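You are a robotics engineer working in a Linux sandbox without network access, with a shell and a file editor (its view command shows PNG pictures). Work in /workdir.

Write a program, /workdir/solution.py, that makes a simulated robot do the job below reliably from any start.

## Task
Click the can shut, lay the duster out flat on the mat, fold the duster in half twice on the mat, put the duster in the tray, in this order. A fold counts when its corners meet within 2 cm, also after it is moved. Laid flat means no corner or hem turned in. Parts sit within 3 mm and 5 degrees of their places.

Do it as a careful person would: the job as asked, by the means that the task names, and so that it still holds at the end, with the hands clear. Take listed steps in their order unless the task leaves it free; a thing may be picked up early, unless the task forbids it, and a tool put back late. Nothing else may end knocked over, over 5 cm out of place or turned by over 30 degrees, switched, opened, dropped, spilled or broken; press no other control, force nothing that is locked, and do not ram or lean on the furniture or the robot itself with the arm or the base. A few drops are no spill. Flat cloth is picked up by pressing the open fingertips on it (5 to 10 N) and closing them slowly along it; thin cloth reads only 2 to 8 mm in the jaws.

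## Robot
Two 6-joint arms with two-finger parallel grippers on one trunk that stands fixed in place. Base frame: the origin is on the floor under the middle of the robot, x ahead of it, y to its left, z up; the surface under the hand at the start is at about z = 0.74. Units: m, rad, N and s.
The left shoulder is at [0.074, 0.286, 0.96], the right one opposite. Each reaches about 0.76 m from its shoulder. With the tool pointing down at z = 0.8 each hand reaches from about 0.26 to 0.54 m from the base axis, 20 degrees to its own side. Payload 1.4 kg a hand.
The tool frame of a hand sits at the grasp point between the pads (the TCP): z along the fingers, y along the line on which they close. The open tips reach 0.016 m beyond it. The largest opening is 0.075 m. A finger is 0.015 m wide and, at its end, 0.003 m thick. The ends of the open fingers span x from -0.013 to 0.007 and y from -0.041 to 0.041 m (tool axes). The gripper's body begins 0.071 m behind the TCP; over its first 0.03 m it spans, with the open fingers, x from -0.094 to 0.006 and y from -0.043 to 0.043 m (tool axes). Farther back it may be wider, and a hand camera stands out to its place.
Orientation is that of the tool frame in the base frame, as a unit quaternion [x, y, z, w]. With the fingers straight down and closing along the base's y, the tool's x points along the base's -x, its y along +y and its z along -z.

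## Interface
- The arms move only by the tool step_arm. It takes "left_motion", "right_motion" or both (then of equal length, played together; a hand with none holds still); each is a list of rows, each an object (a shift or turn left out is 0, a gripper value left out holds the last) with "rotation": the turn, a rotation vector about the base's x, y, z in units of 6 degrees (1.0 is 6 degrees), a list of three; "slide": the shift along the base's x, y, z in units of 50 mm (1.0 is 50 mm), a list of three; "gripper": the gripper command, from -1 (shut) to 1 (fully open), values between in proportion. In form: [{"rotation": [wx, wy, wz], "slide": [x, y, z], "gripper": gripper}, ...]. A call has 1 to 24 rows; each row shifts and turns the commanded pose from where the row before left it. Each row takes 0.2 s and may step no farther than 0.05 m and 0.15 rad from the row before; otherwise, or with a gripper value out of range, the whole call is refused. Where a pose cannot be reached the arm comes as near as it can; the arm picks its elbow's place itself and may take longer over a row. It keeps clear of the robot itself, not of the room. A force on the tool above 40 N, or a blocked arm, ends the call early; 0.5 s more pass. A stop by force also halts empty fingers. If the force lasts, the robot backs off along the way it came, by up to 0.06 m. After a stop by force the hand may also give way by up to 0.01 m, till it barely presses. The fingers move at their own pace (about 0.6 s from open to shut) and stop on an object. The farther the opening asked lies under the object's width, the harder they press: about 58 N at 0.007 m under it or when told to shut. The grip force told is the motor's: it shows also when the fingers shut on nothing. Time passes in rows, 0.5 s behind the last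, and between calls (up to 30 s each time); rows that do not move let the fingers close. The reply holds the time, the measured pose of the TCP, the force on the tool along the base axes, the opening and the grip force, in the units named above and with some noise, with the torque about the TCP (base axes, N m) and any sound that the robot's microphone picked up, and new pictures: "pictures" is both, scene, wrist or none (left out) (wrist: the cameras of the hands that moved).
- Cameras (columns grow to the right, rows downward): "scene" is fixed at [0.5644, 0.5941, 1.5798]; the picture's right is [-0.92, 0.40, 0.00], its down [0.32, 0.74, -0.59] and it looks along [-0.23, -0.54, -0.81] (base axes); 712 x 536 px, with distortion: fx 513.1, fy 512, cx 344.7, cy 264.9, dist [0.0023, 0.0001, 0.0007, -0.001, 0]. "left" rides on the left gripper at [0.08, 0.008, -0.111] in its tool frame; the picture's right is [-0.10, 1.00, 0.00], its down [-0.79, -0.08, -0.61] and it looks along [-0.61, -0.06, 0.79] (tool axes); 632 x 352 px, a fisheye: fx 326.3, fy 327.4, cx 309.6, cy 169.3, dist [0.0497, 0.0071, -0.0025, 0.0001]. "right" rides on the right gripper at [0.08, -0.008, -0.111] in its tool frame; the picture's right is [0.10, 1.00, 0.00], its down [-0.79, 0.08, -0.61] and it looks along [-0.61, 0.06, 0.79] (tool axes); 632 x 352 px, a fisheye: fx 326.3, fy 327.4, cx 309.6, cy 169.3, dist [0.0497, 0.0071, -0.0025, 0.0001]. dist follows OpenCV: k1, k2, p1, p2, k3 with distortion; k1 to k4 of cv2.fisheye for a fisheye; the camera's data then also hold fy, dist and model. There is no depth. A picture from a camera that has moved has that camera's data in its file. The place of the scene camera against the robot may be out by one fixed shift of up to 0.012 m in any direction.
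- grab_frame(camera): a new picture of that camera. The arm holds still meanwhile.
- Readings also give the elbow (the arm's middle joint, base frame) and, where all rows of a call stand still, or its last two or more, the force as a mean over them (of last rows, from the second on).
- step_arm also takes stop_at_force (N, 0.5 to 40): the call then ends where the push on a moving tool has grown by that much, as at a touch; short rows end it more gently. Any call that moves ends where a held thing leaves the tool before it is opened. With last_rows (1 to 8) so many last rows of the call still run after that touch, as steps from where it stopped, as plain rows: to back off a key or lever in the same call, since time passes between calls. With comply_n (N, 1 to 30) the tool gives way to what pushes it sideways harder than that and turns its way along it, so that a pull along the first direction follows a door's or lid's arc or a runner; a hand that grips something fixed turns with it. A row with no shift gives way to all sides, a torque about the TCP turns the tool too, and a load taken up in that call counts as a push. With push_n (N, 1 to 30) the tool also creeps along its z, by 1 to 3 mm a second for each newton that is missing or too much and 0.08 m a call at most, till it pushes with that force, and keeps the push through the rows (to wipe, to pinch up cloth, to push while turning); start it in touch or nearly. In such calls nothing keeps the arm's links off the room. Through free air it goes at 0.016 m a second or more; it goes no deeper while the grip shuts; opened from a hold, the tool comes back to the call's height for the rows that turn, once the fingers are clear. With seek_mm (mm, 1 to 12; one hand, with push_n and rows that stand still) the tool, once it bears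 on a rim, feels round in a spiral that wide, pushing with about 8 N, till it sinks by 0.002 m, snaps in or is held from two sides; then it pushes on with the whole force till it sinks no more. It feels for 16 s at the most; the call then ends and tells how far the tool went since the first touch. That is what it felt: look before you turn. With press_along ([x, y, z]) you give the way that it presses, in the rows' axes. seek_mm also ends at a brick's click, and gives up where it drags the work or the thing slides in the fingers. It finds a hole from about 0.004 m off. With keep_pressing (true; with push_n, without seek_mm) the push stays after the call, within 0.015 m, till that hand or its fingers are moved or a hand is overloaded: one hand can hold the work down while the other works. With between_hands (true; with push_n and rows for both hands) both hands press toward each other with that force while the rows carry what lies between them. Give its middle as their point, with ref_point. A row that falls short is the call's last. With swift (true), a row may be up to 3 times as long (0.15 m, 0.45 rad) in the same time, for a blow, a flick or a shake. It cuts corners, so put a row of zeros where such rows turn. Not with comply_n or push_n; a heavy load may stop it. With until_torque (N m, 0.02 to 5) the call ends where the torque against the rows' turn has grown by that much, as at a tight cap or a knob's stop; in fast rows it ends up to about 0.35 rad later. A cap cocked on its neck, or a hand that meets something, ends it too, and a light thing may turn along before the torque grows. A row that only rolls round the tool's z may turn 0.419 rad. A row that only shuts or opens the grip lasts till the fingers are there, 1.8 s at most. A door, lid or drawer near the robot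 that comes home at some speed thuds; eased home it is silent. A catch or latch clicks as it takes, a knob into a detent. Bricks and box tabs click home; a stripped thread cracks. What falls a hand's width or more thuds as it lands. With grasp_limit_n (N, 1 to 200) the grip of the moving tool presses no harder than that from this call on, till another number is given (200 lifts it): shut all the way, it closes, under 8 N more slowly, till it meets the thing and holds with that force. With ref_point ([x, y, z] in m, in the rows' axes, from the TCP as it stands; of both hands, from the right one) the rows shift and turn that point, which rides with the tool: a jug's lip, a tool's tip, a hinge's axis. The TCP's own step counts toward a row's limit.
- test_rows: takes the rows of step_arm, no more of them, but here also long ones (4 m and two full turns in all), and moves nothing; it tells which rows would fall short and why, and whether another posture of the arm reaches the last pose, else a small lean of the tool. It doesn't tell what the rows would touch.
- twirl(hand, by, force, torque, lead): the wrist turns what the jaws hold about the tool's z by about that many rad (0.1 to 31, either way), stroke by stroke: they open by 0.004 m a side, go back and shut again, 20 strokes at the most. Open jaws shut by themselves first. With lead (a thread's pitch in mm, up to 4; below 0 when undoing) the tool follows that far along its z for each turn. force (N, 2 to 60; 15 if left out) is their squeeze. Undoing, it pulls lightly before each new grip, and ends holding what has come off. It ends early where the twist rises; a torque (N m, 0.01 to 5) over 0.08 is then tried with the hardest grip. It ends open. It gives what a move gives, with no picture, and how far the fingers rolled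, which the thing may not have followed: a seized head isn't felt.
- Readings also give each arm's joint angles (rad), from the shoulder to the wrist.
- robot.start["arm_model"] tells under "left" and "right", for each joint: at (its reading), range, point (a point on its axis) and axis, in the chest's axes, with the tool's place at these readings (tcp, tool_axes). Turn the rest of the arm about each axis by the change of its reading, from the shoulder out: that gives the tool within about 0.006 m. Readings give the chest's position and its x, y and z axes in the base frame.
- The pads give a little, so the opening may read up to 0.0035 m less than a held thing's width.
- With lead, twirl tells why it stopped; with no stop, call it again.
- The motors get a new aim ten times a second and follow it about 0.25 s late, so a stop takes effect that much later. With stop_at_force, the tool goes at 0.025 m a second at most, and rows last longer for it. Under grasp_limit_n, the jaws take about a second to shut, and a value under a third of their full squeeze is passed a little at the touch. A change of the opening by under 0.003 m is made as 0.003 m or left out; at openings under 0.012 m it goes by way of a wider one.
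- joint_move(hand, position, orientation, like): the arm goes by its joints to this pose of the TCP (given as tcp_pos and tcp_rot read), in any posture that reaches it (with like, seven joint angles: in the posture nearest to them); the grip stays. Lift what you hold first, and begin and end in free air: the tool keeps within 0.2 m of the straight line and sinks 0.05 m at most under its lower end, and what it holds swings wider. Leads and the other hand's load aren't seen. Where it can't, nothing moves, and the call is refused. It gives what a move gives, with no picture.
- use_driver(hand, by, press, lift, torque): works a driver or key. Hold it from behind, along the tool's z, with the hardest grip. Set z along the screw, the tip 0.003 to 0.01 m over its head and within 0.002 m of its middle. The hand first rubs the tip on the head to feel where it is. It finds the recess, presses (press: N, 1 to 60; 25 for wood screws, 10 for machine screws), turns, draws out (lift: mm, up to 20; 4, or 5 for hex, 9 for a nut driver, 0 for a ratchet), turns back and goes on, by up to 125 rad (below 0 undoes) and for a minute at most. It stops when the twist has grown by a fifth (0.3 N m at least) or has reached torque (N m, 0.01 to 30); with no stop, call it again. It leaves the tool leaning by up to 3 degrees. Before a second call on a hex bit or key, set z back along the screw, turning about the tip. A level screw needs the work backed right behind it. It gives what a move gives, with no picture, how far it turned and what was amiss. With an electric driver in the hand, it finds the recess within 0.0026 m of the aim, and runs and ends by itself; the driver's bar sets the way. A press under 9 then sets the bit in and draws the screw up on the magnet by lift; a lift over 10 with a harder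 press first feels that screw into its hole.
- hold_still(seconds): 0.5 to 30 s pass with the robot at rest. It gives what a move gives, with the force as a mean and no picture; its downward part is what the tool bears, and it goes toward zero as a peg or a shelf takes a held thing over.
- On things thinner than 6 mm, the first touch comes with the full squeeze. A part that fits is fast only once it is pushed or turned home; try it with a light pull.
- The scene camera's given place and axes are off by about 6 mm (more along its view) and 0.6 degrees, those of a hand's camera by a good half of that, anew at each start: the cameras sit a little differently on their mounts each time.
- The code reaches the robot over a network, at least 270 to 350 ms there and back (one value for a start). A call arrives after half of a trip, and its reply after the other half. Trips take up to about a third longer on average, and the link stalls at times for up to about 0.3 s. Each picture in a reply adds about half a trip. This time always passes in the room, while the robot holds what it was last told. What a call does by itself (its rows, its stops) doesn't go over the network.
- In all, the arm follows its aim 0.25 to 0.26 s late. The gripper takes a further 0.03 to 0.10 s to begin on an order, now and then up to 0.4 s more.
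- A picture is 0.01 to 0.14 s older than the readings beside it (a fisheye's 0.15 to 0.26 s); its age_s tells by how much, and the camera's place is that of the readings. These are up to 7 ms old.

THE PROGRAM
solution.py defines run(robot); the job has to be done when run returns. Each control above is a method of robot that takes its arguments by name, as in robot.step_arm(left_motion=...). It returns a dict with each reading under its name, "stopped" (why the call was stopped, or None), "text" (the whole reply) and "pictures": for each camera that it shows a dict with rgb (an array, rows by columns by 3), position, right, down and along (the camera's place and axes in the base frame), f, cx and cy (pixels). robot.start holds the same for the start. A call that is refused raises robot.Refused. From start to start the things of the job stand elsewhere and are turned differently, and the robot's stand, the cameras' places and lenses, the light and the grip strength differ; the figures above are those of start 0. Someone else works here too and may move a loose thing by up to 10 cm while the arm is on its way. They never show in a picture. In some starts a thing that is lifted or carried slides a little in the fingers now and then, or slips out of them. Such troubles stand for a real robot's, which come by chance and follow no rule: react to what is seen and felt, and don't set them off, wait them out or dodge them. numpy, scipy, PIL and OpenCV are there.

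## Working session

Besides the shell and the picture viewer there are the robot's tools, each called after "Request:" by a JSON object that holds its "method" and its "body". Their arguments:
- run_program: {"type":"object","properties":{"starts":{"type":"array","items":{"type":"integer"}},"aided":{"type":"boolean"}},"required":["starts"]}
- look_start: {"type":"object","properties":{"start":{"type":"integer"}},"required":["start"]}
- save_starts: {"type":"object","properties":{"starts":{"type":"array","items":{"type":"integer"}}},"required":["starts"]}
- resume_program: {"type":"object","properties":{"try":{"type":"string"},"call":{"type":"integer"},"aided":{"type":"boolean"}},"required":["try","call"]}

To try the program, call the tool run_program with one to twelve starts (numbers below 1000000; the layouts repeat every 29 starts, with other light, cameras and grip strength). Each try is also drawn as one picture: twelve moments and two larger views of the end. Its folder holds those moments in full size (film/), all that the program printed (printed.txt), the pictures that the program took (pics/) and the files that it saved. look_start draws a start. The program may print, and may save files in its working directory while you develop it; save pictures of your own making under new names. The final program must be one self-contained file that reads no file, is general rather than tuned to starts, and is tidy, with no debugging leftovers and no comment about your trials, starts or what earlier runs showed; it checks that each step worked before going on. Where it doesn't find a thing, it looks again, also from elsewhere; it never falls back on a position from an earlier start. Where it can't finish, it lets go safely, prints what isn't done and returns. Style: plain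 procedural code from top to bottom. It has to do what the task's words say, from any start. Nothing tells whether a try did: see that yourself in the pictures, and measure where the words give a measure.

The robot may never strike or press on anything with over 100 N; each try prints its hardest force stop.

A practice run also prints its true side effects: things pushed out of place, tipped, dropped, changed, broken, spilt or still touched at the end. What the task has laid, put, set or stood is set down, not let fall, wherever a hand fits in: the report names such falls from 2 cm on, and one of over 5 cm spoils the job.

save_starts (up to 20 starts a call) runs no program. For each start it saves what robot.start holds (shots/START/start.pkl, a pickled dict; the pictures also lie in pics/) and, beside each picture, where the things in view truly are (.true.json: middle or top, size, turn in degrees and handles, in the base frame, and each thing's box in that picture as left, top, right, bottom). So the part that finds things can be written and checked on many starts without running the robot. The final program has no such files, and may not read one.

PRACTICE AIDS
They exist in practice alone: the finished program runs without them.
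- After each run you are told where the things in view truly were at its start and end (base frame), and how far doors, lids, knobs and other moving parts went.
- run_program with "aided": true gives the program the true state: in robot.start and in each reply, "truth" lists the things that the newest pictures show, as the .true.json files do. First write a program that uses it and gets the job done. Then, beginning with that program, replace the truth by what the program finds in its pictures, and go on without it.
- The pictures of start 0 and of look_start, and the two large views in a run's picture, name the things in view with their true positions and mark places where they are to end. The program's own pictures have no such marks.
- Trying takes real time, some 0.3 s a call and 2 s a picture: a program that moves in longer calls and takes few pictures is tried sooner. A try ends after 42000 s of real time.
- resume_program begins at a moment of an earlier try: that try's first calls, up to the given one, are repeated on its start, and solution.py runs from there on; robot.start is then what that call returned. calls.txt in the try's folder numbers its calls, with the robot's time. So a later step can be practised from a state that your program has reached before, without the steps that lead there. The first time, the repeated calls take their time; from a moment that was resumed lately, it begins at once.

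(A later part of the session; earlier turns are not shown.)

```bash
cd /workdir/dev; cat see.py
```

```text
# ---------------------------------------------------------------- seeing the duster

HEM = 0.297
STEP = 0.002


def covered(view):
    """The pixels that the robot itself fills."""
    log = view["log"]
    grey = tidy((np.ptp(log, axis=2) < 0.22) & (log.max(2) < 4.3), 5).astype(np.uint8)
    if view["name"] == "scene":
        return grey

    def hull(pixels):
        return cv2.fillConvexPoly(np.zeros_like(grey), cv2.convexHull(pixels.reshape(-1, 2).astype(np.int32)), 1)

    other = project(view, hand_points(*pose(OTHER[view["name"]]), OPEN))
    own = project(view, hand_points(*to_true(view["name"], view["pivot"], view["tool"]), view["opening"]))[:30].reshape(5, 2, 3, 2)
    mask = grey & cv2.dilate(hull(other), np.ones((31, 31), np.uint8)) | hull(own[:, 0]) | hull(own[:, 1]) | hull(own[4])
    return cv2.dilate(mask, np.ones((9, 9), np.uint8))


def duster_borders(view, centre, half, level=0.003):
    """The outlines of the duster's visible parts, largest first: points anticlockwise in even steps, and which are not hidden."""
    cell = 0.0015 if half > 0.2 else 0.001
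    grid, log, seen = overhead(view, centre, half, level, cell)
    hidden = ~seen | (overhead(dict(view, log=covered(view)), centre, half, level, cell)[1] > 0)
    hidden[[0, -1]] = hidden[:, [0, -1]] = True
    hidden = cv2.dilate(hidden.astype(np.uint8), np.ones((5, 5), np.uint8)) > 0
    borders = []
    for part in blobs(tidy(colour(log, "yellow") & seen), 0.0005 / cell ** 2):
        columns, rows = max(cv2.findContours(part.astype(np.uint8), cv2.RETR_EXTERNAL, cv2.CHAIN_APPROX_NONE)[0], key=len)[:, 0].T
        points = sum(np.roll(grid[rows, columns], k, axis=0) for k in (-1, 0, 1)) / 3
        walked = np.r_[0, np.cumsum(np.linalg.norm(np.diff(points, axis=0), axis=1))]
        picks = np.searchsorted(walked, np.arange(0, walked[-1], STEP))
        if cv2.contourArea(points.astype(np.float32), True) < 0:
            picks = picks[::-1]
        borders.append((points[picks], ~hidden[rows, columns][picks]))
    return borders


def duster_border(view, centre, half, level=0.003):
    return (duster_borders(view, centre, half, level) or [(np.zeros((0, 2)), np.zeros(0, bool))])[0]


def hem_from(border, sure, start, way):
    """The straight stretch of outline that leaves a point: a point on it, its direction and its length."""
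    found = border[start], unit(border[(start + 10 * way) % len(border)] - border[start]), 0.0
    for reach in (0.025, 0.04, 0.06, 0.08, 0.12, 0.16, 0.2, 0.25):
        picks = (start + way * np.arange(4, int(reach / STEP))) % len(border)
        middle = border[picks].mean(0)
        along, across = np.linalg.svd(border[picks] - middle, full_matrices=False)[2]
        if not sure[picks].all() or np.abs((border[picks] - middle) @ across).max() > 0.002 + 0.025 * reach:
            break
        found = (middle, along * np.sign(along @ found[1]), reach) if reach < 0.1 else found[:2] + (reach,)
    return found


def corners_of(border, sure):
    """The outline's tips. Ways and hems are the directions and straight lengths to the right and left, seen from outside."""
    ahead, behind = np.roll(border, -10, axis=0) - border, np.roll(border, 10, axis=0) - border
    angles = np.degrees(np.arctan2(behind[:, 1], behind[:, 0]) - np.arctan2(ahead[:, 1], ahead[:, 0])) % 360
    sharpest = np.min([np.roll(angles, k) for k in range(-7, 8)], axis=0) if len(border) else angles
    corners = []
    for i in np.nonzero((angles == sharpest) & (angles < 140) & sure)[0]:
        (a, right, hem_a), (b, left, hem_b) = hem_from(border, sure, i, 1), hem_from(border, sure, i, -1)
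        angle, tip = (heading(left) - heading(right)) % 360, border[i]
        if 60 < angle < 120 and min(hem_a, hem_b) > 0:
            tip = a + right * np.linalg.solve(np.c_[right, -left], b - a)[0]
        blunt = np.linalg.norm(border - tip, axis=1).min()
        corners.append({"tip": tip, "point": border[i], "angle": angle, "inward": heading(right) + angle / 2, "ways": (right, left),
                        "hems": (hem_a, hem_b), "blunt": blunt, "clean": abs(angle - 90) < 15 and min(hem_a, hem_b) > 0.03 and blunt < 0.008})
    return corners


def corners_in(view, centre, half, level=0.003):
    return [corner for part in duster_borders(view, centre, half, level) for corner in corners_of(*part)]


def area_of(border):
    """An outline's area as a share of the whole duster's."""
    return cv2.contourArea(border.astype(np.float32)) / HEM ** 2 if len(border) else 0.0


def corner_at(border, sure, point, inward):
    """The corner at a point of an outline; where the outline is round, a blunt one stands in."""
    near = [c for c in corners_of(border, sure) if length(c["point"] - point) < 0.012 and abs(wrap(c["inward"] - inward)) < 50]
    blunt = {"tip": point, "point": point, "angle": 180, "inward": inward, "ways": (direction(inward - 45), direction(inward + 45)),
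             "hems": (0, 0), "blunt": 0.02, "clean": False}
    return min(near, key=lambda c: length(c["point"] - point), default=blunt)


def outermost(parts, outward, centre=(0, 0), reach=np.inf):
    """The visible corner that stands out farthest in a direction, within reach of a point, or None."""
    found = []
    for border, sure in parts:
        points = border[sure & (np.linalg.norm(border - centre, axis=1) < reach)]
        if len(points):
            found.append(corner_at(border, sure, points[np.argmax(points @ direction(outward))], outward + 180))
    return max(found, key=lambda c: c["point"] @ direction(outward), default=None)


def four_corners(border, face=0.0):
    """The outline's corners toward near right, far right, far left and near left, and the sides that end at them."""
    if not len(border):
        return None, np.zeros(4)
    four = [outermost([(border, np.ones(len(border), bool))], face + outward) for outward in (-135, -45, 45, 135)]
    return four, np.array([length(four[k]["tip"] - four[k - 1]["tip"]) for k in range(4)])


def beyond_mat(border):
    """How far an outline reaches over the mat's edge."""
    x, y, turn, a, b = S["mat"]
    return float((np.abs((border - [x, y]) @ rot([0, 0, turn])[:2, :2]) - [a, b]).max())


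def layer_gap(view, near, inward, level):
    """At a folded corner: the tip that all layers' hems frame, and how far apart the layers' own tips lie. Edges show as fine shadows."""
    grid, log, seen = overhead(view, near + 0.03 * direction(inward), 0.075, level, 0.0005)
    hems, lost = np.array([direction(inward - 45), direction(inward + 45)]), 0.04
    cloth = blobs(tidy(colour(log, "yellow") & seen), 8000)
    if not cloth:
        return near, lost
    shade = cv2.GaussianBlur(log[..., :2].mean(2), (0, 0), 1.3)
    slope = np.dstack([cv2.Sobel(shade, -1, 0, 1), cv2.Sobel(shade, -1, 1, 0)])
    slope /= np.median(np.linalg.norm(slope[cloth[0]], axis=1)) + 1e-6
    steep = np.linalg.norm(slope, axis=2)
    plain = cloth[0] & ~np.any(blobs((steep > 2.4) & (np.abs(slope @ direction(inward)) > 0.3 * steep), 70), axis=0)
    top = blobs(cv2.distanceTransform(plain.astype(np.uint8), cv2.DIST_L2, 5) > 10, 1000)

    def tip_of(mask, reach):
        inside = grid[mask] @ hems.T
        return inside[inside.sum(1) < inside.sum(1).min() + reach].min(0) @ hems

    tip = tip_of(cloth[0], 0.03)
    depth = (grid - tip) @ hems.T
    inner = (cv2.erode(cloth[0].astype(np.uint8), np.ones((21, 21), np.uint8)) > 0) & (depth.min(2) > 0.026) & (depth.sum(2) < 0.135)
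    flap = (np.abs(slope[inner] @ direction(inward)) > 5).sum()
    DBG[:] = grid, log, top and top[0], ~plain, flap, [] #dbg
    if not top or flap > 200:
        return tip, lost
    tips = [tip_of(top[0], 0.008) - 0.011 * direction(inward)]
    for k, short in enumerate(hems @ (tips[0] - tip)):
        if short > 0.007:
            tips.append(tip_of(cloth[0] & (depth[..., k] < short - 0.004), 0.004))
    DBG[5] = tips #dbg
    return tip, max(length(a - b) for a in tips for b in tips + [tip])
```

```bash
cd /workdir; ls; ls tries | tail -14 2>/dev/null; cat dev/dbg2.py; cat dev/a193.py; cat dev/m2.sh dev/m.sh dev/mk.sh; cat dev/tg.py
```

```text
__pycache__
dev
pics
runs
shots
solution.py
start0
tmp
import sys, pickle, builtins
np.set_printoptions(precision=3, suppress=True, linewidth=170)
def print(*a,file=None):
    if file is not None: return builtins.print(*a,file=file)
    if str(a[0]).startswith(('The ','Not ')): builtins.print(*a)
    with open('notes.txt','a') as out: builtins.print(*a,file=out)
_play=play
def play(paths,widths=None,**o):
    ok=_play(paths,widths,**o); r=S['reply']; f=sys._getframe(1); names=[]
    while f and len(names)<3:
        if f.f_code.co_name not in ('move','shift','grip','<genexpr>'): names.append(f.f_code.co_name)
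        f=f.f_back
    with open('log.txt','a') as out:
        print('%.0f'%r['time'],'<'.join(names[:2]),*['%s %s d%s y%.0f p%.0f r%.1f f%s o%.1f'%(h[0],np.round((pose(h)[0]-TABLE*UP)*1000).astype(int),np.round((aim(h)[0]-pose(h)[0])*1000).astype(int),heading(pose(h)[1][:,1])-90,np.degrees(np.arcsin(-pose(h)[1][2,0])),np.degrees(np.arcsin(pose(h)[1][2,1])),np.round(r[h+'_wrist_force']).astype(int),opening(h)*1000) for h in paths],'STOP '+r['stopped'][:110] if r['stopped'] else '',r.get('heard') or '',file=out)
    return ok
LAST=[]; COUNT=[0]; DBG=[]
_look=look
def look():
    LAST[:]=[_look()]; return LAST[0]
def shot(tag):
    v=LAST[0]; size=315; c=S['mat'][:2]+[-0.01,0.03]; g=np.linspace(0.25,-0.25,size); X,Y=np.meshgrid(c[0]+g,c[1]+g,indexing='ij')
    px=project(v,np.c_[X.ravel(),Y.ravel(),np.full(X.size,TABLE+0.003)]).reshape(size,size,2); COUNT[0]+=1
    cv2.imwrite('s%03d_%s.jpg'%(COUNT[0],tag.strip().replace(' ','_').replace('?','')),sample(v['rgb'],px)[:,:,::-1]); return COUNT[0]
def report(tag):
    if 'truly' in tag: print('#%d t=%.0f'%(shot(tag),S['reply']['time']))
pairs=report
def mark(tag):
    print('== %s t=%.0f'%(tag,S['reply']['time'])); pickle.dump({k: v for k, v in S.items() if k not in ("robot", "reply")}, open("state.pkl", "wb"))
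def film(hand,tag): pass
def side_truth(*a): return np.zeros(2)
def keep_view(v, hand, tag, tip, gap, inward, level):
    tag='tray' if level>0.01 else 'twice' if level>0.005 else 'once'; COUNT[0]+=1; print(' gap %s %.0f e%d'%(tag,gap*1000,DBG[4] if DBG else -1))
    cv2.imwrite('w%03d_%s.jpg'%(COUNT[0],tag),v['rgb'][::-1,::-1,::-1])
PATIENCE=520; ROUNDS=1
def setup(): pass
def show(*a): pass
V={}; LIMIT=900; PATIENCE=560; ROUNDS=1
def setup(): pass
#!/bin/bash
cd /workdir/dev; ./mk.sh core.py things.py can.py tray.py see.py cloth.py fold.py main.py dbg2.py
python3 und.py
#!/bin/bash
cd /workdir/dev; ./mk.sh core.py things.py can.py tray.py see.py cloth.py fold.py main.py dbg.py "$@"
python3 und.py
#!/bin/bash
cd /workdir/dev; cat "$@" > ../solution.py; python3 - <<'P'
import ast,builtins,collections
src=open('/workdir/solution.py').read(); t=ast.parse(src)
c=collections.Counter(n.name for n in t.body if isinstance(n,ast.FunctionDef))
print('dups',[k for k,v in c.items() if v>1])
g={}; exec(src,g)
import symtable
def walk(s):
    for y in s.get_symbols():
        if y.is_global() and y.is_referenced() and y.get_name() not in g and not hasattr(builtins,y.get_name()): print('undefined',y.get_name(),'in',s.get_name())
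        if s.get_type()=='function' and y.is_local() and y.get_name() in c: print('shadow',y.get_name(),'in',s.get_name())
    for k in s.get_children(): walk(k)
walk(symtable.symtable(src,'s','exec'))
P
import numpy as np,sys,json
# corners in the tray's own axes, lowest first
def tg(name,turn,C):
    C=np.array(C)*1000; a=np.radians(turn+90); R=np.array([[np.cos(a),np.sin(a)],[-np.sin(a),np.cos(a)]])
    P=C[:,:2]@R.T; P-=P.mean(0)
    d2=max(np.linalg.norm(p[:2]-q[:2]) for p in C for q in C); d3=max(np.linalg.norm(p-q) for p in C for q in C)
    print(name,'xy %.0f 3d %.0f'%(d2,d3),[[int(round(p[0])),int(round(p[1])),int(round(c[2]-740))] for p,c in zip(P,C)])ls: cannot access 'tries': No such file or directory
```

```bash
cd /workdir; ls runs | tail -14; for s in 340 338 346; do d=$(ls -d runs/*183*$s* 2>/dev/null | head -1); echo $d; ls $d | head -30; done; cat dev/dbg.py | head -80
```

```text
182_start334
182_start335
183_start335
183_start336
183_start337
183_start338
183_start339
183_start340
183_start341
183_start342
183_start343
183_start344
183_start345
183_start346
runs/183_start340
calls.txt
film
film.png
log.txt
notes.txt
p008_side.pkl
p009_drawn.pkl
p010_side.pkl
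p011_drawn.pkl
p014_once.pkl
p034_twice.pkl
p041_tray.pkl
pics
printed.txt
s001_truly_t=93_0.21.jpg
s002_hang_0.15.jpg
s003_wedge_0.73.jpg
s004_truly_t=244_0.96.jpg
s005_truly_t=272_0.95.jpg
s006_truly_t=296_0.98.jpg
s007_truly_t=296_0.98.jpg
s012_onmat.jpg
s013_released.jpg
s014_oncer.jpg
s016_drawn.jpg
s018_drawn.jpg
s020_drawn.jpg
s022_drawn.jpg
s028_lifted.jpg
s030_coming.jpg
runs/183_start338
calls.txt
film
film.png
log.txt
notes.txt
p008_side.pkl
p009_drawn.pkl
p010_side.pkl
p011_drawn.pkl
p014_once.pkl
p030_twice.pkl
p037_tray.pkl
pics
printed.txt
s001_truly_t=89_0.24.jpg
s002_hang_0.16.jpg
s003_wedge_0.52.jpg
s004_truly_t=226_0.92.jpg
s005_truly_t=248_0.93.jpg
s006_truly_t=270_0.98.jpg
s007_truly_t=270_0.98.jpg
s012_onmat.jpg
s013_released.jpg
s014_oncer.jpg
s016_drawn.jpg
s018_drawn.jpg
s024_lifted.jpg
s026_coming.jpg
s028_free.jpg
s029_truly.jpg
runs/183_start346
calls.txt
film
film.png
log.txt
notes.txt
p013_side.pkl
p014_drawn.pkl
p015_side.pkl
p016_drawn.pkl
p017_side.pkl
p018_drawn.pkl
p021_once.pkl
p037_twice.pkl
p044_tray.pkl
pics
printed.txt
s001_truly_t=105_0.22.jpg
s002_hang_0.12.jpg
s003_hang_0.13.jpg
s004_hang_0.16.jpg
s005_wedge_0.37.jpg
s006_truly_t=370_0.84.jpg
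s007_truly_t=392_0.91.jpg
s008_truly_t=414_0.92.jpg
s009_truly_t=438_0.94.jpg
s010_truly_t=461_0.94.jpg
s011_truly_t=546_0.99.jpg
s012_truly_t=546_0.99.jpg
s019_onmat.jpg
s020_released.jpg
import time, pickle, os
np.set_printoptions(precision=3, suppress=True, linewidth=170)
T0 = time.time()
def truth(name="duster"):
    for cam in ("scene", "right", "left"):
        g = S["robot"].grab_frame(camera=cam); r = [t for t in g["truth"] if t["name"] == name]
        if cam == "scene": LAST[:] = [g["pictures"][cam]]
        if r: return r[0]
    return {"centre": None}
def frame():
    m = np.array([t for t in S["robot"].start["truth"] if t["name"] == "mat"][0]["top"]) if "off" not in S else None
    if m is not None: S["off"] = m
    return lambda p: np.r_[S["mat"][:2], 0] + (np.array(p) - S["off"] * [1, 1, 0]) @ rot([0, 0, S["mat"][2]]).T
def cloth(tag=""):
    t = truth(); c = frame()(t["own_corners"])
    d = [round(float(np.linalg.norm(c[i] - c[j])), 3) for i, j in [(0, 1), (1, 2), (2, 3), (3, 0), (0, 2), (1, 3)]]
    print("%.0f" % S["reply"]["time"], tag, c.round(3).tolist(), t["lies_open"], t["top_z"], d)
    return c
def show(tag, hands=HANDS):
    r = S["reply"]
    print("%.0f %s" % (r["time"], tag), *["%s p%s aim%s f%s o%.4f" % (h[0], pose(h)[0], aim(h)[0], r[h + "_wrist_force"], r[h + "_opening"]) for h in hands], (r["stopped"] or "")[24:90])
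def keep():
    pickle.dump({k: v for k, v in S.items() if k not in ("robot", "reply")}, open("state.pkl", "wb"))
def restore(robot, name):
    robot.start["pictures"] = robot.grab_frame(camera="scene")["pictures"]; begin(robot); a = S["aim"]
    S.update(pickle.load(open("/workdir/runs/%s/state.pkl" % name, "rb"))); [restart(h) for h in HANDS]
def both(x,yc,w,h,yaw=25,step=0.025,least=15,**o):
    move({hd: posed(hd,above((x,yc+w/2*SIDE[hd]),h),-yaw*SIDE[hd],least,65) for hd in HANDS},step,**o)
def note(tag):
    c = frame()(truth()["own_corners"]); 
    print("%.0f"%S["reply"]["time"], tag, (c*100).round(0).astype(int).tolist(), *["%s%s %.1f"%(h[0],(pose(h)[0]*100).round(0).astype(int).tolist(),opening(h)*1000) for h in HANDS if opening(h)<0.03])
    return c
def dists(c): return [round(length(c[i]-c[j])*100) for i,j in [(0,1),(1,2),(2,3),(3,0),(0,2),(1,3)]]
def startno(): return int(os.getcwd().split('start')[-1])
def true_corners(): return frame()(truth()['own_corners'])
def report(tag):
    t=truth(); c=frame()(t['own_corners']); print(tag,'open %.2f top %.3f'%(t['lies_open'],t['top_z']),dists(c)); return c,frame()(t['centre']),t['lies_open']
import sys
_play=play
def play(paths,widths=None,**o):
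    ok=_play(paths,widths,**o); r=S['reply']; f=sys._getframe(1); names=[]
    while f and len(names)<3:
        if f.f_code.co_name not in ('move','shift','grip','<genexpr>'): names.append(f.f_code.co_name)
        f=f.f_back
    with open('log.txt','a') as out:
        print('%.0f'%r['time'],'<'.join(names[:2]),*['%s %s d%s y%.0f p%.0f r%.1f f%s o%.1f'%(h[0],np.round((pose(h)[0]-TABLE*UP)*1000).astype(int),np.round((aim(h)[0]-pose(h)[0])*1000).astype(int),heading(pose(h)[1][:,1])-90,np.degrees(np.arcsin(-pose(h)[1][2,0])),np.degrees(np.arcsin(pose(h)[1][2,1])),np.round(r[h+'_wrist_force']).astype(int),opening(h)*1000) for h in paths],'STOP '+r['stopped'][:110] if r['stopped'] else '',r.get('heard') or '',*[l[:150] for l in r['text'].split('\n') if not l.startswith(('left_','right_','left joints','right joints','time','chest','stopped','heard')) and 'picture' not in l and l.strip()],file=out)
    return ok
def pairs(tag):
    t=truth(); c=frame()(t['own_corners']); print(tag,'open %.2f top %.3f'%(t['lies_open'],t['top_z']),((c-TABLE*UP)*1000).round().astype(int).tolist(),[round(length(c[i]-c[j])*1000) for i,j in [(0,1),(1,2),(2,3),(3,0),(0,2),(1,3)]]); return c
import builtins
def print(*a,file=None):
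    if file is not None: return builtins.print(*a,file=file)
    with open('notes.txt','a') as out: builtins.print(*a,file=out)
LAST=[]; COUNT=[0]
def shot(tag):
    v=make_view('scene',S['reply'],LAST[0]); size=315; c=S['mat'][:2]+[-0.01,0.03]; g=np.linspace(0.25,-0.25,size); X,Y=np.meshgrid(c[0]+g,c[1]+g,indexing='ij')
    px=project(v,np.c_[X.ravel(),Y.ravel(),np.full(X.size,TABLE+0.003)]).reshape(size,size,2); COUNT[0]+=1
    cv2.imwrite('s%03d_%s.jpg'%(COUNT[0],tag.strip().replace(' ','_').replace('?','')),sample(v['rgb'],px)[:,:,::-1]); return COUNT[0]
def report(tag):
    t=truth(); c=frame()(t['own_corners']); print('#%d'%shot('%s %.2f'%(tag,t['lies_open'])),tag.strip(),'%.2f'%t['lies_open'],dists(c),'z',np.round((c[:,2]-TABLE)*100).astype(int)); return c
def pairs(tag):
    t=truth(); c=frame()(t['own_corners']); print('#%d'%shot(tag),tag.strip(),'%.2f'%t['lies_open'],((c-TABLE*UP)*1000).round().astype(int).tolist(),sorted(round(length(c[i]-c[j])*1000) for i,j in [(0,1),(1,2),(2,3),(3,0),(0,2),(1,3)])); return c
def mark(tag):
    print('== %s t=%.0f'%(tag,S['reply']['time'])); keep()
def film(hand,tag):
    im=(S['reply'] if hand in S['reply'].get('pictures',{}) else S['robot'].grab_frame(camera=hand))['pictures'][hand]['rgb'][::-1,::-1,::-1]; COUNT[0]+=1; cv2.imwrite('w%03d_%s.jpg'%(COUNT[0],tag),im)
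def pairs(tag):
    t=truth(); c=frame()(t['own_corners']); c=c[np.argsort(c[:,1])]
    print('#%d'%shot(tag),tag.strip(),'%.2f'%t['lies_open'],((c-TABLE*UP)*1000).round().astype(int).tolist(),[d for d in sorted(round(length(c[i]-c[j])*1000) for i,j in [(0,1),(1,2),(2,3),(3,0),(0,2),(1,3)]) if d<200][-2:]); return c
def pop_queue():
    L=open('/workdir/dev/queue.txt').read().strip().split('\n'); open('/workdir/dev/queue.txt','w').write('\n'.join(L[1:]+L[:1])); return eval(L[0])
def peek(hand, tag, tip, inward):
    v = hover(hand, tip + 0.015 * direction(inward), posed(hand, above(tip, 0.06), inward)[1], 0.06, OPEN); c = pairs(tag + hand[0])
    pickle.dump(({k: x for k, x in v.items() if k != "log"}, {k: x for k, x in S.items() if k in ("error", "tip", "mat", "white", "tray")}, c, tip, inward), open("p%03d_%s.pkl" % (COUNT[0], tag), "wb"))
DBG=[]
def keep_view(v, hand, tag, tip, gap, inward, level):
    tag='once' if level>0.02 else 'tray' if level>0.01 else 'twice' if level>0.005 else 'once'; c = pairs(tag + hand[0]); print(' gap %.0f e%d'%(gap*1000,DBG[4] if DBG else -1))
    pickle.dump(({k: x for k, x in v.items() if k != "log"}, {k: x for k, x in S.items() if k in ("error", "tip", "mat", "white", "tray")}, c, tip, inward), open("p%03d_%s.pkl" % (COUNT[0], tag), "wb"))
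_fold_once=fold_once
def fold_once(four):
```

```bash
cd /workdir; for s in 335 338 340 341 343 345 346; do echo "-- $s"; grep -E '^#[0-9]+ (onmat|released|lifted|coming|free|scooped|rim|home)|faces over|truly t' runs/183_start$s/notes.txt | tail -14 | cut -c1-150; done
```

```text
-- 335
#4 truly t=253 0.97 [27, 29, 29, 29, 40, 41] z [1 1 0 0]
#5 truly t=253 0.97 [27, 29, 29, 29, 40, 41] z [1 1 0 0]
#10 onmat 0.49 [[318, -91, 1], [314, -86, 6], [314, 201, 15], [317, 207, 1]]
#11 released 0.49 [[326, 19, 1], [322, 24, 6], [323, 302, 22], [322, 297, 5]]
 faces over 47 slack 18/7
 faces over 33 slack -3/8
 faces over 30 slack -4/10
 faces over 26 slack -7/12
#24 lifted 0.37 [[337, -11, 1], [333, -6, 6], [335, 159, 95], [337, 173, 99]]
#26 coming 0.25 [[340, -10, 1], [338, -8, 5], [343, -17, 16], [342, -7, 26]]
#28 free 0.26 [[338, -12, 1], [337, -9, 5], [342, -22, 1], [342, -22, 12]]
#34 scooped 0.23 [[342, -11, 1], [340, -9, 4], [345, -21, 1], [347, -22, 10]]
#35 rim 0.18 [[463, 268, 5], [461, 268, 8], [472, 259, 5], [466, 260, 11]]
#38 home 0.26 [[618, 193, 5], [617, 191, 8], [629, 191, 5], [624, 188, 13]]
-- 338
#5 truly t=248 0.93 [27, 26, 30, 28, 40, 39] z [2 0 0 0]
#6 truly t=270 0.98 [29, 29, 29, 28, 41, 41] z [2 1 0 0]
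#7 truly t=270 0.98 [29, 29, 29, 28, 41, 41] z [2 1 0 0]
#12 onmat 0.48 [[320, -141, 3], [309, -134, 2], [310, 158, 14], [313, 157, 1]]
#13 released 0.48 [[327, -37, 2], [324, -31, 3], [316, 252, 21], [315, 240, 5]]
 faces over 44 slack 17/11
 faces over 33 slack -1/13
 faces over 25 slack -5/14
#24 lifted 0.36 [[335, -61, 1], [330, -56, 3], [325, 106, 89], [324, 129, 96]]
#26 coming 0.25 [[337, -65, 1], [334, -63, 3], [342, -74, 9], [338, -63, 21]]
#28 free 0.26 [[337, -64, 1], [333, -62, 4], [340, -72, 1], [338, -69, 18]]
#34 scooped 0.24 [[342, -61, 1], [338, -60, 4], [344, -69, 1], [343, -67, 17]]
#35 rim 0.17 [[443, 221, 5], [441, 221, 6], [446, 214, 5], [443, 214, 16]]
#38 home 0.26 [[447, 174, 5], [445, 175, 6], [447, 169, 5], [442, 172, 19]]
-- 340
#7 truly t=296 0.98 [28, 30, 29, 28, 40, 41] z [2 1 1 0]
#12 onmat 0.49 [[322, 2, 1], [312, 6, 3], [316, 298, 26], [335, 282, 1]]
#13 released 0.48 [[338, 119, 1], [326, 123, 4], [322, 406, 18], [324, 388, 5]]
 faces over 50 slack 13/9
 faces over 38 slack 0/11
 faces over 36 slack -2/12
 faces over 31 slack -9/11
 faces over 29 slack -11/12
#28 lifted 0.36 [[343, 96, 1], [330, 99, 4], [321, 273, 86], [337, 305, 82]]
#30 coming 0.26 [[344, 94, 1], [336, 92, 3], [332, 92, 1], [341, 107, 29]]
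#32 free 0.27 [[344, 94, 1], [336, 93, 4], [332, 92, 1], [339, 103, 27]]
#38 scooped 0.24 [[348, 97, 1], [341, 96, 3], [336, 95, 1], [343, 105, 26]]
#39 rim 0.19 [[420, 366, 5], [421, 362, 6], [424, 359, 6], [423, 374, 27]]
#42 home 0.27 [[451, 294, 5], [454, 291, 6], [456, 288, 6], [450, 303, 27]]
-- 341
#1 truly t=132 0.25 [9, 17, 10, 11, 12, 19] z [0 2 0 0]
#4 truly t=285 0.98 [29, 29, 30, 29, 41, 41] z [0 0 0 0]
#5 truly t=285 0.98 [29, 29, 30, 29, 41, 41] z [0 0 0 0]
#10 onmat 0.49 [[317, -42, 2], [313, -41, 3], [315, 257, 2], [324, 256, 1]]
#11 released 0.48 [[333, 66, 3], [331, 68, 3], [325, 345, 9], [329, 338, 5]]
 faces over 42 slack 16/5
 faces over 33 slack -2/7
 faces over 28 slack -4/9
#22 lifted 0.36 [[339, 40, 2], [336, 41, 3], [330, 222, 102], [334, 225, 101]]
#24 coming 0.26 [[340, 38, 2], [337, 39, 3], [336, 34, 11], [338, 39, 18]]
#26 free 0.27 [[340, 38, 2], [337, 39, 3], [336, 34, 9], [337, 38, 13]]
#32 scooped 0.23 [[344, 42, 2], [342, 43, 3], [341, 38, 10], [343, 42, 13]]
#33 rim 0.19 [[448, 311, 5], [448, 308, 7], [450, 306, 12], [443, 310, 16]]
#36 home 0.26 [[418, 268, 5], [416, 266, 7], [416, 263, 13], [415, 273, 17]]
-- 343
#13 onmat 0.49 [[298, 55, 1], [298, 60, 14], [301, 352, 5], [310, 351, 1]]
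#14 released 0.47 [[304, 174, 1], [300, 180, 14], [308, 446, 6], [318, 438, 5]]
 faces over 49 slack 15/-11
 faces over 33 slack -2/-11
 faces over 34 slack -9/-9
 faces over 33 slack -11/-8
 faces over 34 slack -13/-8
 faces over 17 slack -18/-6
#31 lifted 0.38 [[309, 138, 1], [305, 142, 14], [301, 336, 91], [312, 341, 87]]
#33 coming 0.26 [[310, 137, 1], [303, 136, 9], [297, 136, 9], [306, 144, 18]]
#35 free 0.26 [[310, 137, 1], [304, 136, 9], [297, 136, 10], [307, 139, 12]]
#41 scooped 0.24 [[314, 140, 1], [308, 139, 9], [301, 139, 10], [312, 143, 12]]
#42 rim 0.18 [[454, 422, 5], [450, 419, 13], [444, 413, 14], [439, 425, 16]]
#45 home 0.26 [[366, 325, 5], [361, 323, 13], [353, 322, 14], [354, 335, 16]]
-- 345
#4 truly t=248 0.94 [28, 29, 29, 28, 41, 40] z [0 0 0 0]
#5 truly t=273 0.98 [29, 28, 29, 29, 41, 41] z [0 0 0 0]
#6 truly t=273 0.98 [29, 28, 29, 29, 41, 41] z [0 0 0 0]
#11 onmat 0.49 [[330, 55, 2], [315, 59, 3], [315, 356, 3], [324, 351, 3]]
#12 released 0.48 [[337, 164, 2], [333, 165, 4], [319, 442, 9], [326, 433, 7]]
 faces over 41 slack 13/8
 faces over 34 slack 1/8
 faces over 29 slack -4/8
#23 lifted 0.36 [[344, 141, 2], [340, 140, 4], [329, 303, 93], [334, 319, 94]]
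#25 coming 0.25 [[345, 140, 2], [342, 138, 4], [345, 131, 11], [344, 141, 22]]
#27 free 0.26 [[345, 140, 1], [342, 138, 3], [341, 130, 8], [344, 134, 14]]
#33 scooped 0.23 [[349, 143, 1], [346, 141, 3], [347, 133, 6], [350, 136, 12]]
#34 rim 0.17 [[467, 427, 5], [465, 424, 8], [468, 415, 11], [460, 419, 13]]
#37 home 0.26 [[376, 335, 5], [373, 333, 8], [368, 327, 12], [365, 339, 14]]
-- 346
#10 truly t=461 0.94 [29, 27, 29, 29, 42, 39] z [1 0 1 1]
#11 truly t=546 0.99 [29, 29, 29, 29, 41, 41] z [1 0 1 1]
#12 truly t=546 0.99 [29, 29, 29, 29, 41, 41] z [1 0 1 1]
#19 onmat 0.46 [[316, -90, 1], [311, -79, 11], [329, 215, 9], [327, 206, 1]]
#20 released 0.47 [[326, 14, 1], [325, 25, 12], [332, 303, 11], [327, 290, 6]]
 faces over 50 slack 19/3
 faces over 33 slack -2/4
 faces over 28 slack -5/5
#31 lifted 0.35 [[332, -12, 1], [331, -2, 12], [342, 162, 103], [337, 170, 99]]
#33 coming 0.26 [[333, -14, 1], [333, -7, 8], [345, -20, 24], [338, -12, 23]]
#35 free 0.27 [[332, -13, 1], [333, -6, 11], [344, -27, 7], [340, -20, 12]]
#41 scooped 0.24 [[335, -10, 1], [335, -3, 12], [347, -25, 7], [343, -16, 12]]
#42 rim 0.18 [[409, 273, 5], [412, 276, 16], [438, 264, 7], [433, 267, 12]]
#45 home 0.26 [[302, 274, 5], [306, 275, 16], [320, 249, 7], [318, 255, 12]]
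```

```bash
cd /workdir; for d in runs/182_* runs/183_*; do echo "$(basename $d) $(grep -E 'faces (over|o |MISS|behind)' $d/notes.txt | sed -e 's/ faces //' -e 's/over //' -e 's/ slack /s/' | tr '\n' '|')"; done
```

```text
182_start324 50s12/5|37s-1/3|37s-2/6|33s-6/4|25s-12/6|o 2.1|behind 0.00/1.00|
182_start325 39s12/4|33s3/8|32s2/9|32s-1/9|32s-2/9|29s-3/10|28s-4/10|o 2.5|behind 0.00/1.00|
182_start326 48s18/4|34s1/6|34s-0/8|34s-1/7|34s-1/7|31s-2/7|28s-3/6|o 2.6|behind 0.00/1.00|
182_start327 43s12/2|35s1/6|35s2/3|33s0/7|32s1/4|31s-2/7|29s-1/4|o 2.6|behind 0.00/1.00|
182_start328 
182_start329 42s13/3|33s0/5|28s-3/6|o 2.6|behind 0.00/1.00|
182_start330 
182_start331 47s19/-5|33s-3/-4|33s-4/-2|24s-7/-0|o 2.4|behind 0.00/1.00|
182_start332 43s16/3|29s-3/2|24s-5/4|o 2.6|behind 0.00/1.00|
182_start333 49s14/4|33s-1/4|33s-4/5|33s-5/6|32s-8/7|29s-9/7|28s-10/7|o 2.2|behind 0.00/1.00|
182_start334 48s13/4|34s-2/5|34s-3/6|33s-7/6|32s-7/6|25s-10/6|o 2.7|behind 0.00/1.00|
182_start335 
183_start335 47s18/7|33s-3/8|30s-4/10|26s-7/12|o 2.7|behind 0.00/1.00|
183_start336 
183_start337 46s16/-4|31s-4/1|31s-3/-4|32s-9/5|21s-9/-0|MISS o 0.0|33s-10/6|32s-17/7|22s-19/3|6s-23/2|MISS o 0.0|10s-21/4|MISS o 0.0|
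183_start338 44s17/11|33s-1/13|25s-5/14|o 2.7|behind 0.00/1.00|
183_start339 
183_start340 50s13/9|38s0/11|36s-2/12|31s-9/11|29s-11/12|o 2.4|behind 0.00/1.00|
183_start341 42s16/5|33s-2/7|28s-4/9|o 2.4|behind 0.00/1.00|
183_start342 
183_start343 49s15/-11|33s-2/-11|34s-9/-9|33s-11/-8|34s-13/-8|17s-18/-6|o 2.3|behind 0.00/1.00|
183_start344 47s17/2|33s-3/4|30s-5/5|-4s-11/6|
183_start345 41s13/8|34s1/8|29s-4/8|o 2.5|behind 0.00/1.00|
183_start346 50s19/3|33s-2/4|28s-5/5|o 2.6|behind 0.00/1.00|
```

```bash
cd /workdir; for s in 339 342 344 337; do echo "-- $s"; tail -22 runs/183_start$s/notes.txt | cut -c1-170; done; grep -l "iron(" dev/*.py | tr '\n' ' '; sed -n 80,120p dev/dbg.py
```

```text
-- 339
flat? 0.938 [0.279 0.28  0.284 0.291] [0.39  0.399] [(97, 7), (92, 6), (92, 1), (98, 2)] -0.017
#10 truly t=499 0.97 [29, 28, 28, 29, 40, 41] z [0 1 2 0]
== flat True t=499
 ends [(70, 12), (88, 8)]
 ends [(180, 20), (87, 9)]
 pinch right take_side w 46 roll 0.0/-0.4 lean 30 off -3 -2 z 1.1 up 12 o 2.0
 ends [(115, 1), (116, 3)]
 middle r got 8 surplus 9:12
 ends [(180, 20), (100, 6)]
 pinch right take_side w 52 roll 0.0/0.2 lean 35 off -0 -1 z 0.3 up 4 o 2.7
 ends [(180, 20), (118, 5)]
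 middle r got 12 surplus -11:-15
 ends [(92, 3), (89, 1)]
 pinch left take_side w 46 roll 0.0/0.5 lean -0 off 0 2 z 0.4 up 21 o 2.3
 ends [(92, 3), (89, 1)]
 middle l got -1 surplus 1:-4
#18 onmat 0.47 [[348, 35, 6], [325, 45, 19], [311, 330, 3], [320, 330, 1]]
#19 released 0.47 [[352, 149, 6], [329, 161, 20], [319, 428, 18], [323, 427, 15]]
#20 oncer 0.47 [[353, 149, 6], [330, 161, 20], [320, 428, 18], [324, 427, 15]]
 gap 24 e0
#21 home 0.40 [[329, 154, 7], [319, 178, 20], [426, 323, 8], [429, 317, 5]]
Not done: fold the duster in half twice, put the duster in the tray.
-- 342
 ends [(89, 2), (91, 1)]
 pinch right take_side w 46 roll 0.0/-0.1 lean -0 off 1 1 z -1.7 up 12 o 2.2
 ends [(86, 3), (91, 1)]
 middle r got -3 surplus -25:-23
 ends [(88, 2), (91, 1)]
 pinch right take_side w 46 roll 0.0/0.2 lean -0 off -0 1 z -1.9 up 13 o 2.1
 ends [(88, 2), (91, 1)]
 middle r got 1 surplus 2:2
 ends [(91, 2), (91, 3)]
 pinch left take_side w 46 roll 0.0/-0.3 lean -0 off 1 -2 z -1.4 up 21 o 2.2
 ends [(89, 2), (67, 5)]
 middle l got -5 surplus -37:-28
 ends [(89, 3), (92, 2)]
 pinch left take_side w 46 roll 0.0/-0.1 lean -0 off -0 -1 z -1.2 up 21 o 2.5
 ends [(90, 2), (88, 2)]
 middle l got 1 surplus -14:-13
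 ends [(92, 1), (89, 2)]
 pinch left take_side w 52 roll 0.0/0.2 lean -0 off 0 1 z -0.8 up 24 o 2.7
 ends [(89, 2), (90, 2)]
 middle l got 3 surplus -34:-32
#21 home 0.61 [[578, 207, 3], [611, -4, 1], [320, 5, 1], [321, 221, 9]]
Not done: fold the duster in half twice, put the duster in the tray.
-- 344
== once t=366
 end 1 [0.467 0.072] [0.011 0.013]
 end 1 [0.313 0.07 ] [0.005 0.011]
 faces edge -4 -4 hem [-20. -20.  43.  43.  43.  43.  43.  44.  44.  15. -20.]
 faces over 47 slack 17/2
#15 drawn 0.49 [[326, 50, 5], [315, 50, 6], [308, 338, 22], [315, 334, 16]]
 end 1 [0.469 0.053] [ 0.013 -0.006]
 end 1 [0.315 0.049] [ 0.007 -0.01 ]
 faces edge -5 -5 hem [-20. -20.  27.  29.  27.  28.  29.  30.  30.   7. -20.]
 faces over 33 slack -3/4
#17 drawn 0.50 [[327, 46, 5], [316, 46, 6], [306, 335, 31], [313, 333, 24]]
 end 1 [0.47  0.051] [ 0.014 -0.007]
 end 1 [0.317 0.046] [ 0.009 -0.012]
 faces edge -5 -5 hem [-20. -20.  21.  24.  25.  26.  28.  28.  29.  10. -20.]
 faces over 30 slack -5/5
#19 drawn 0.48 [[329, 39, 5], [317, 39, 6], [302, 305, 39], [309, 308, 36]]
 end 1 [0.473 0.046] [ 0.016 -0.013]
 end 1 [0.318 0.04 ] [ 0.01  -0.019]
 faces edge -5 -5 hem [-20. -20.  -8.  -9. -10.  -5.  -4.  -4.   2.   3. -20.]
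 faces over -4 slack -11/6
#21 home 0.34 [[311, 43, 5], [301, 47, 6], [377, 186, 30], [382, 187, 24]]
Not done: fold the duster in half twice, put the duster in the tray.
-- 337
#28 drawn 0.49 [[336, 32, 1], [326, 39, 2], [315, 313, 48], [318, 316, 25]]
 end 1 [0.481 0.041] [ 0.017 -0.022]
 end 1 [0.325 0.038] [ 0.01  -0.025]
 faces edge -19 -17 hem [-20. -20.   0.   2.   4.   6.   9.  11.  12.  -2. -20.]
 faces over 22 slack -19/3
#30 drawn 0.49 [[337, 27, 1], [327, 33, 2], [313, 292, 46], [316, 309, 35]]
 end 1 [0.482 0.036] [ 0.018 -0.027]
 end 1 [0.327 0.034] [ 0.012 -0.029]
 faces edge -18 -17 hem [-20. -20. -15. -17. -13. -11.  -9.  -5.  -1.  -5. -20.]
 faces over 6 slack -23/2
 end 0 [0.315 0.33 ] [0. 0.]
 end 1 [0.478 0.324] [ 0.014 -0.006]
 faces MISS o 0.0
 end 1 [0.479 0.039] [ 0.015 -0.024]
 end 1 [0.325 0.035] [ 0.01  -0.028]
 faces edge -32 -26 hem [-20. -20. -20. -20. -20. -20. -20. -20. -14. -15. -20.]
 faces over 10 slack -21/4
 end 1 [0.306 0.282] [-0.01  -0.048]
 end 0 [0.464 0.33 ] [0. 0.]
 faces MISS o 0.0
#37 home 0.39 [[325, 63, 1], [324, 77, 2], [466, 175, 48], [471, 200, 30]]
Not done: fold the duster in half twice, put the duster in the tray.
dev/cloth.py dev/e43.py dev/e65.py dev/e66.py dev/e69.py def fold_once(four):
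    c=true_corners(); S['roles']=[int(np.argmin(np.linalg.norm(c[:,:2]-four[k]['point'],axis=1))) for k in (1,0,3,2)]; return _fold_once(four)
def pairs(tag):
    t=truth(); c=frame()(t['own_corners']); c=c[S.get('roles',np.argsort(c[:,2]))]
    print('#%d'%shot(tag),tag.strip(),'%.2f'%t['lies_open'],((c-TABLE*UP)*1000).round().astype(int).tolist()); return c
def closeup(hand, c, tag):
    spot=c["point"]+0.02*direction(c["inward"]); yaw=heading(spot-shoulder(hand)[:2]); yaw+=np.clip(wrap(c["inward"]-yaw),-60,60)
    v=hover(hand, spot+0.02*direction(yaw), posed(hand, above(spot,0.08), yaw)[1], 0.07); t=true_corners(); k=np.argmin(np.linalg.norm(t[:,:2]-c["point"],axis=1))
    im=v["rgb"][...,::-1].copy(); u,w=project(v,t[k])[0]; cv2.circle(im,(int(u),int(w)),2,(0,0,255),-1); u,w=project(v,above(spot,0))[0]
    COUNT[0]+=1; cv2.imwrite("s%03d_%s.jpg"%(COUNT[0],tag),cv2.resize(cv2.getRectSubPix(im,(200,200),(float(u),float(w)))[::-1,::-1],(315,315)))
    print("#%d"%COUNT[0],tag,((t[k]-TABLE*UP)*1000).round(),"diag %.0f"%(length(t[k]-t[k-2])*1000))
def side_truth(v, hand, tag, tip, inward):
    c=true_corners()[S["roles"]]; c=c[:2] if hand=="right" else c[2:]; COUNT[0]+=1
    pickle.dump(({k: x for k, x in v.items() if k != "log"}, {k: x for k, x in S.items() if k in ("error", "tip", "mat", "white", "tray")}, c, tip, inward), open("p%03d_%s.pkl" % (COUNT[0], tag), "wb"))
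    cv2.imwrite('w%03d_%s.jpg'%(COUNT[0],tag),v['rgb'][::-1,::-1,::-1]); return c.mean(0)[:2]
```

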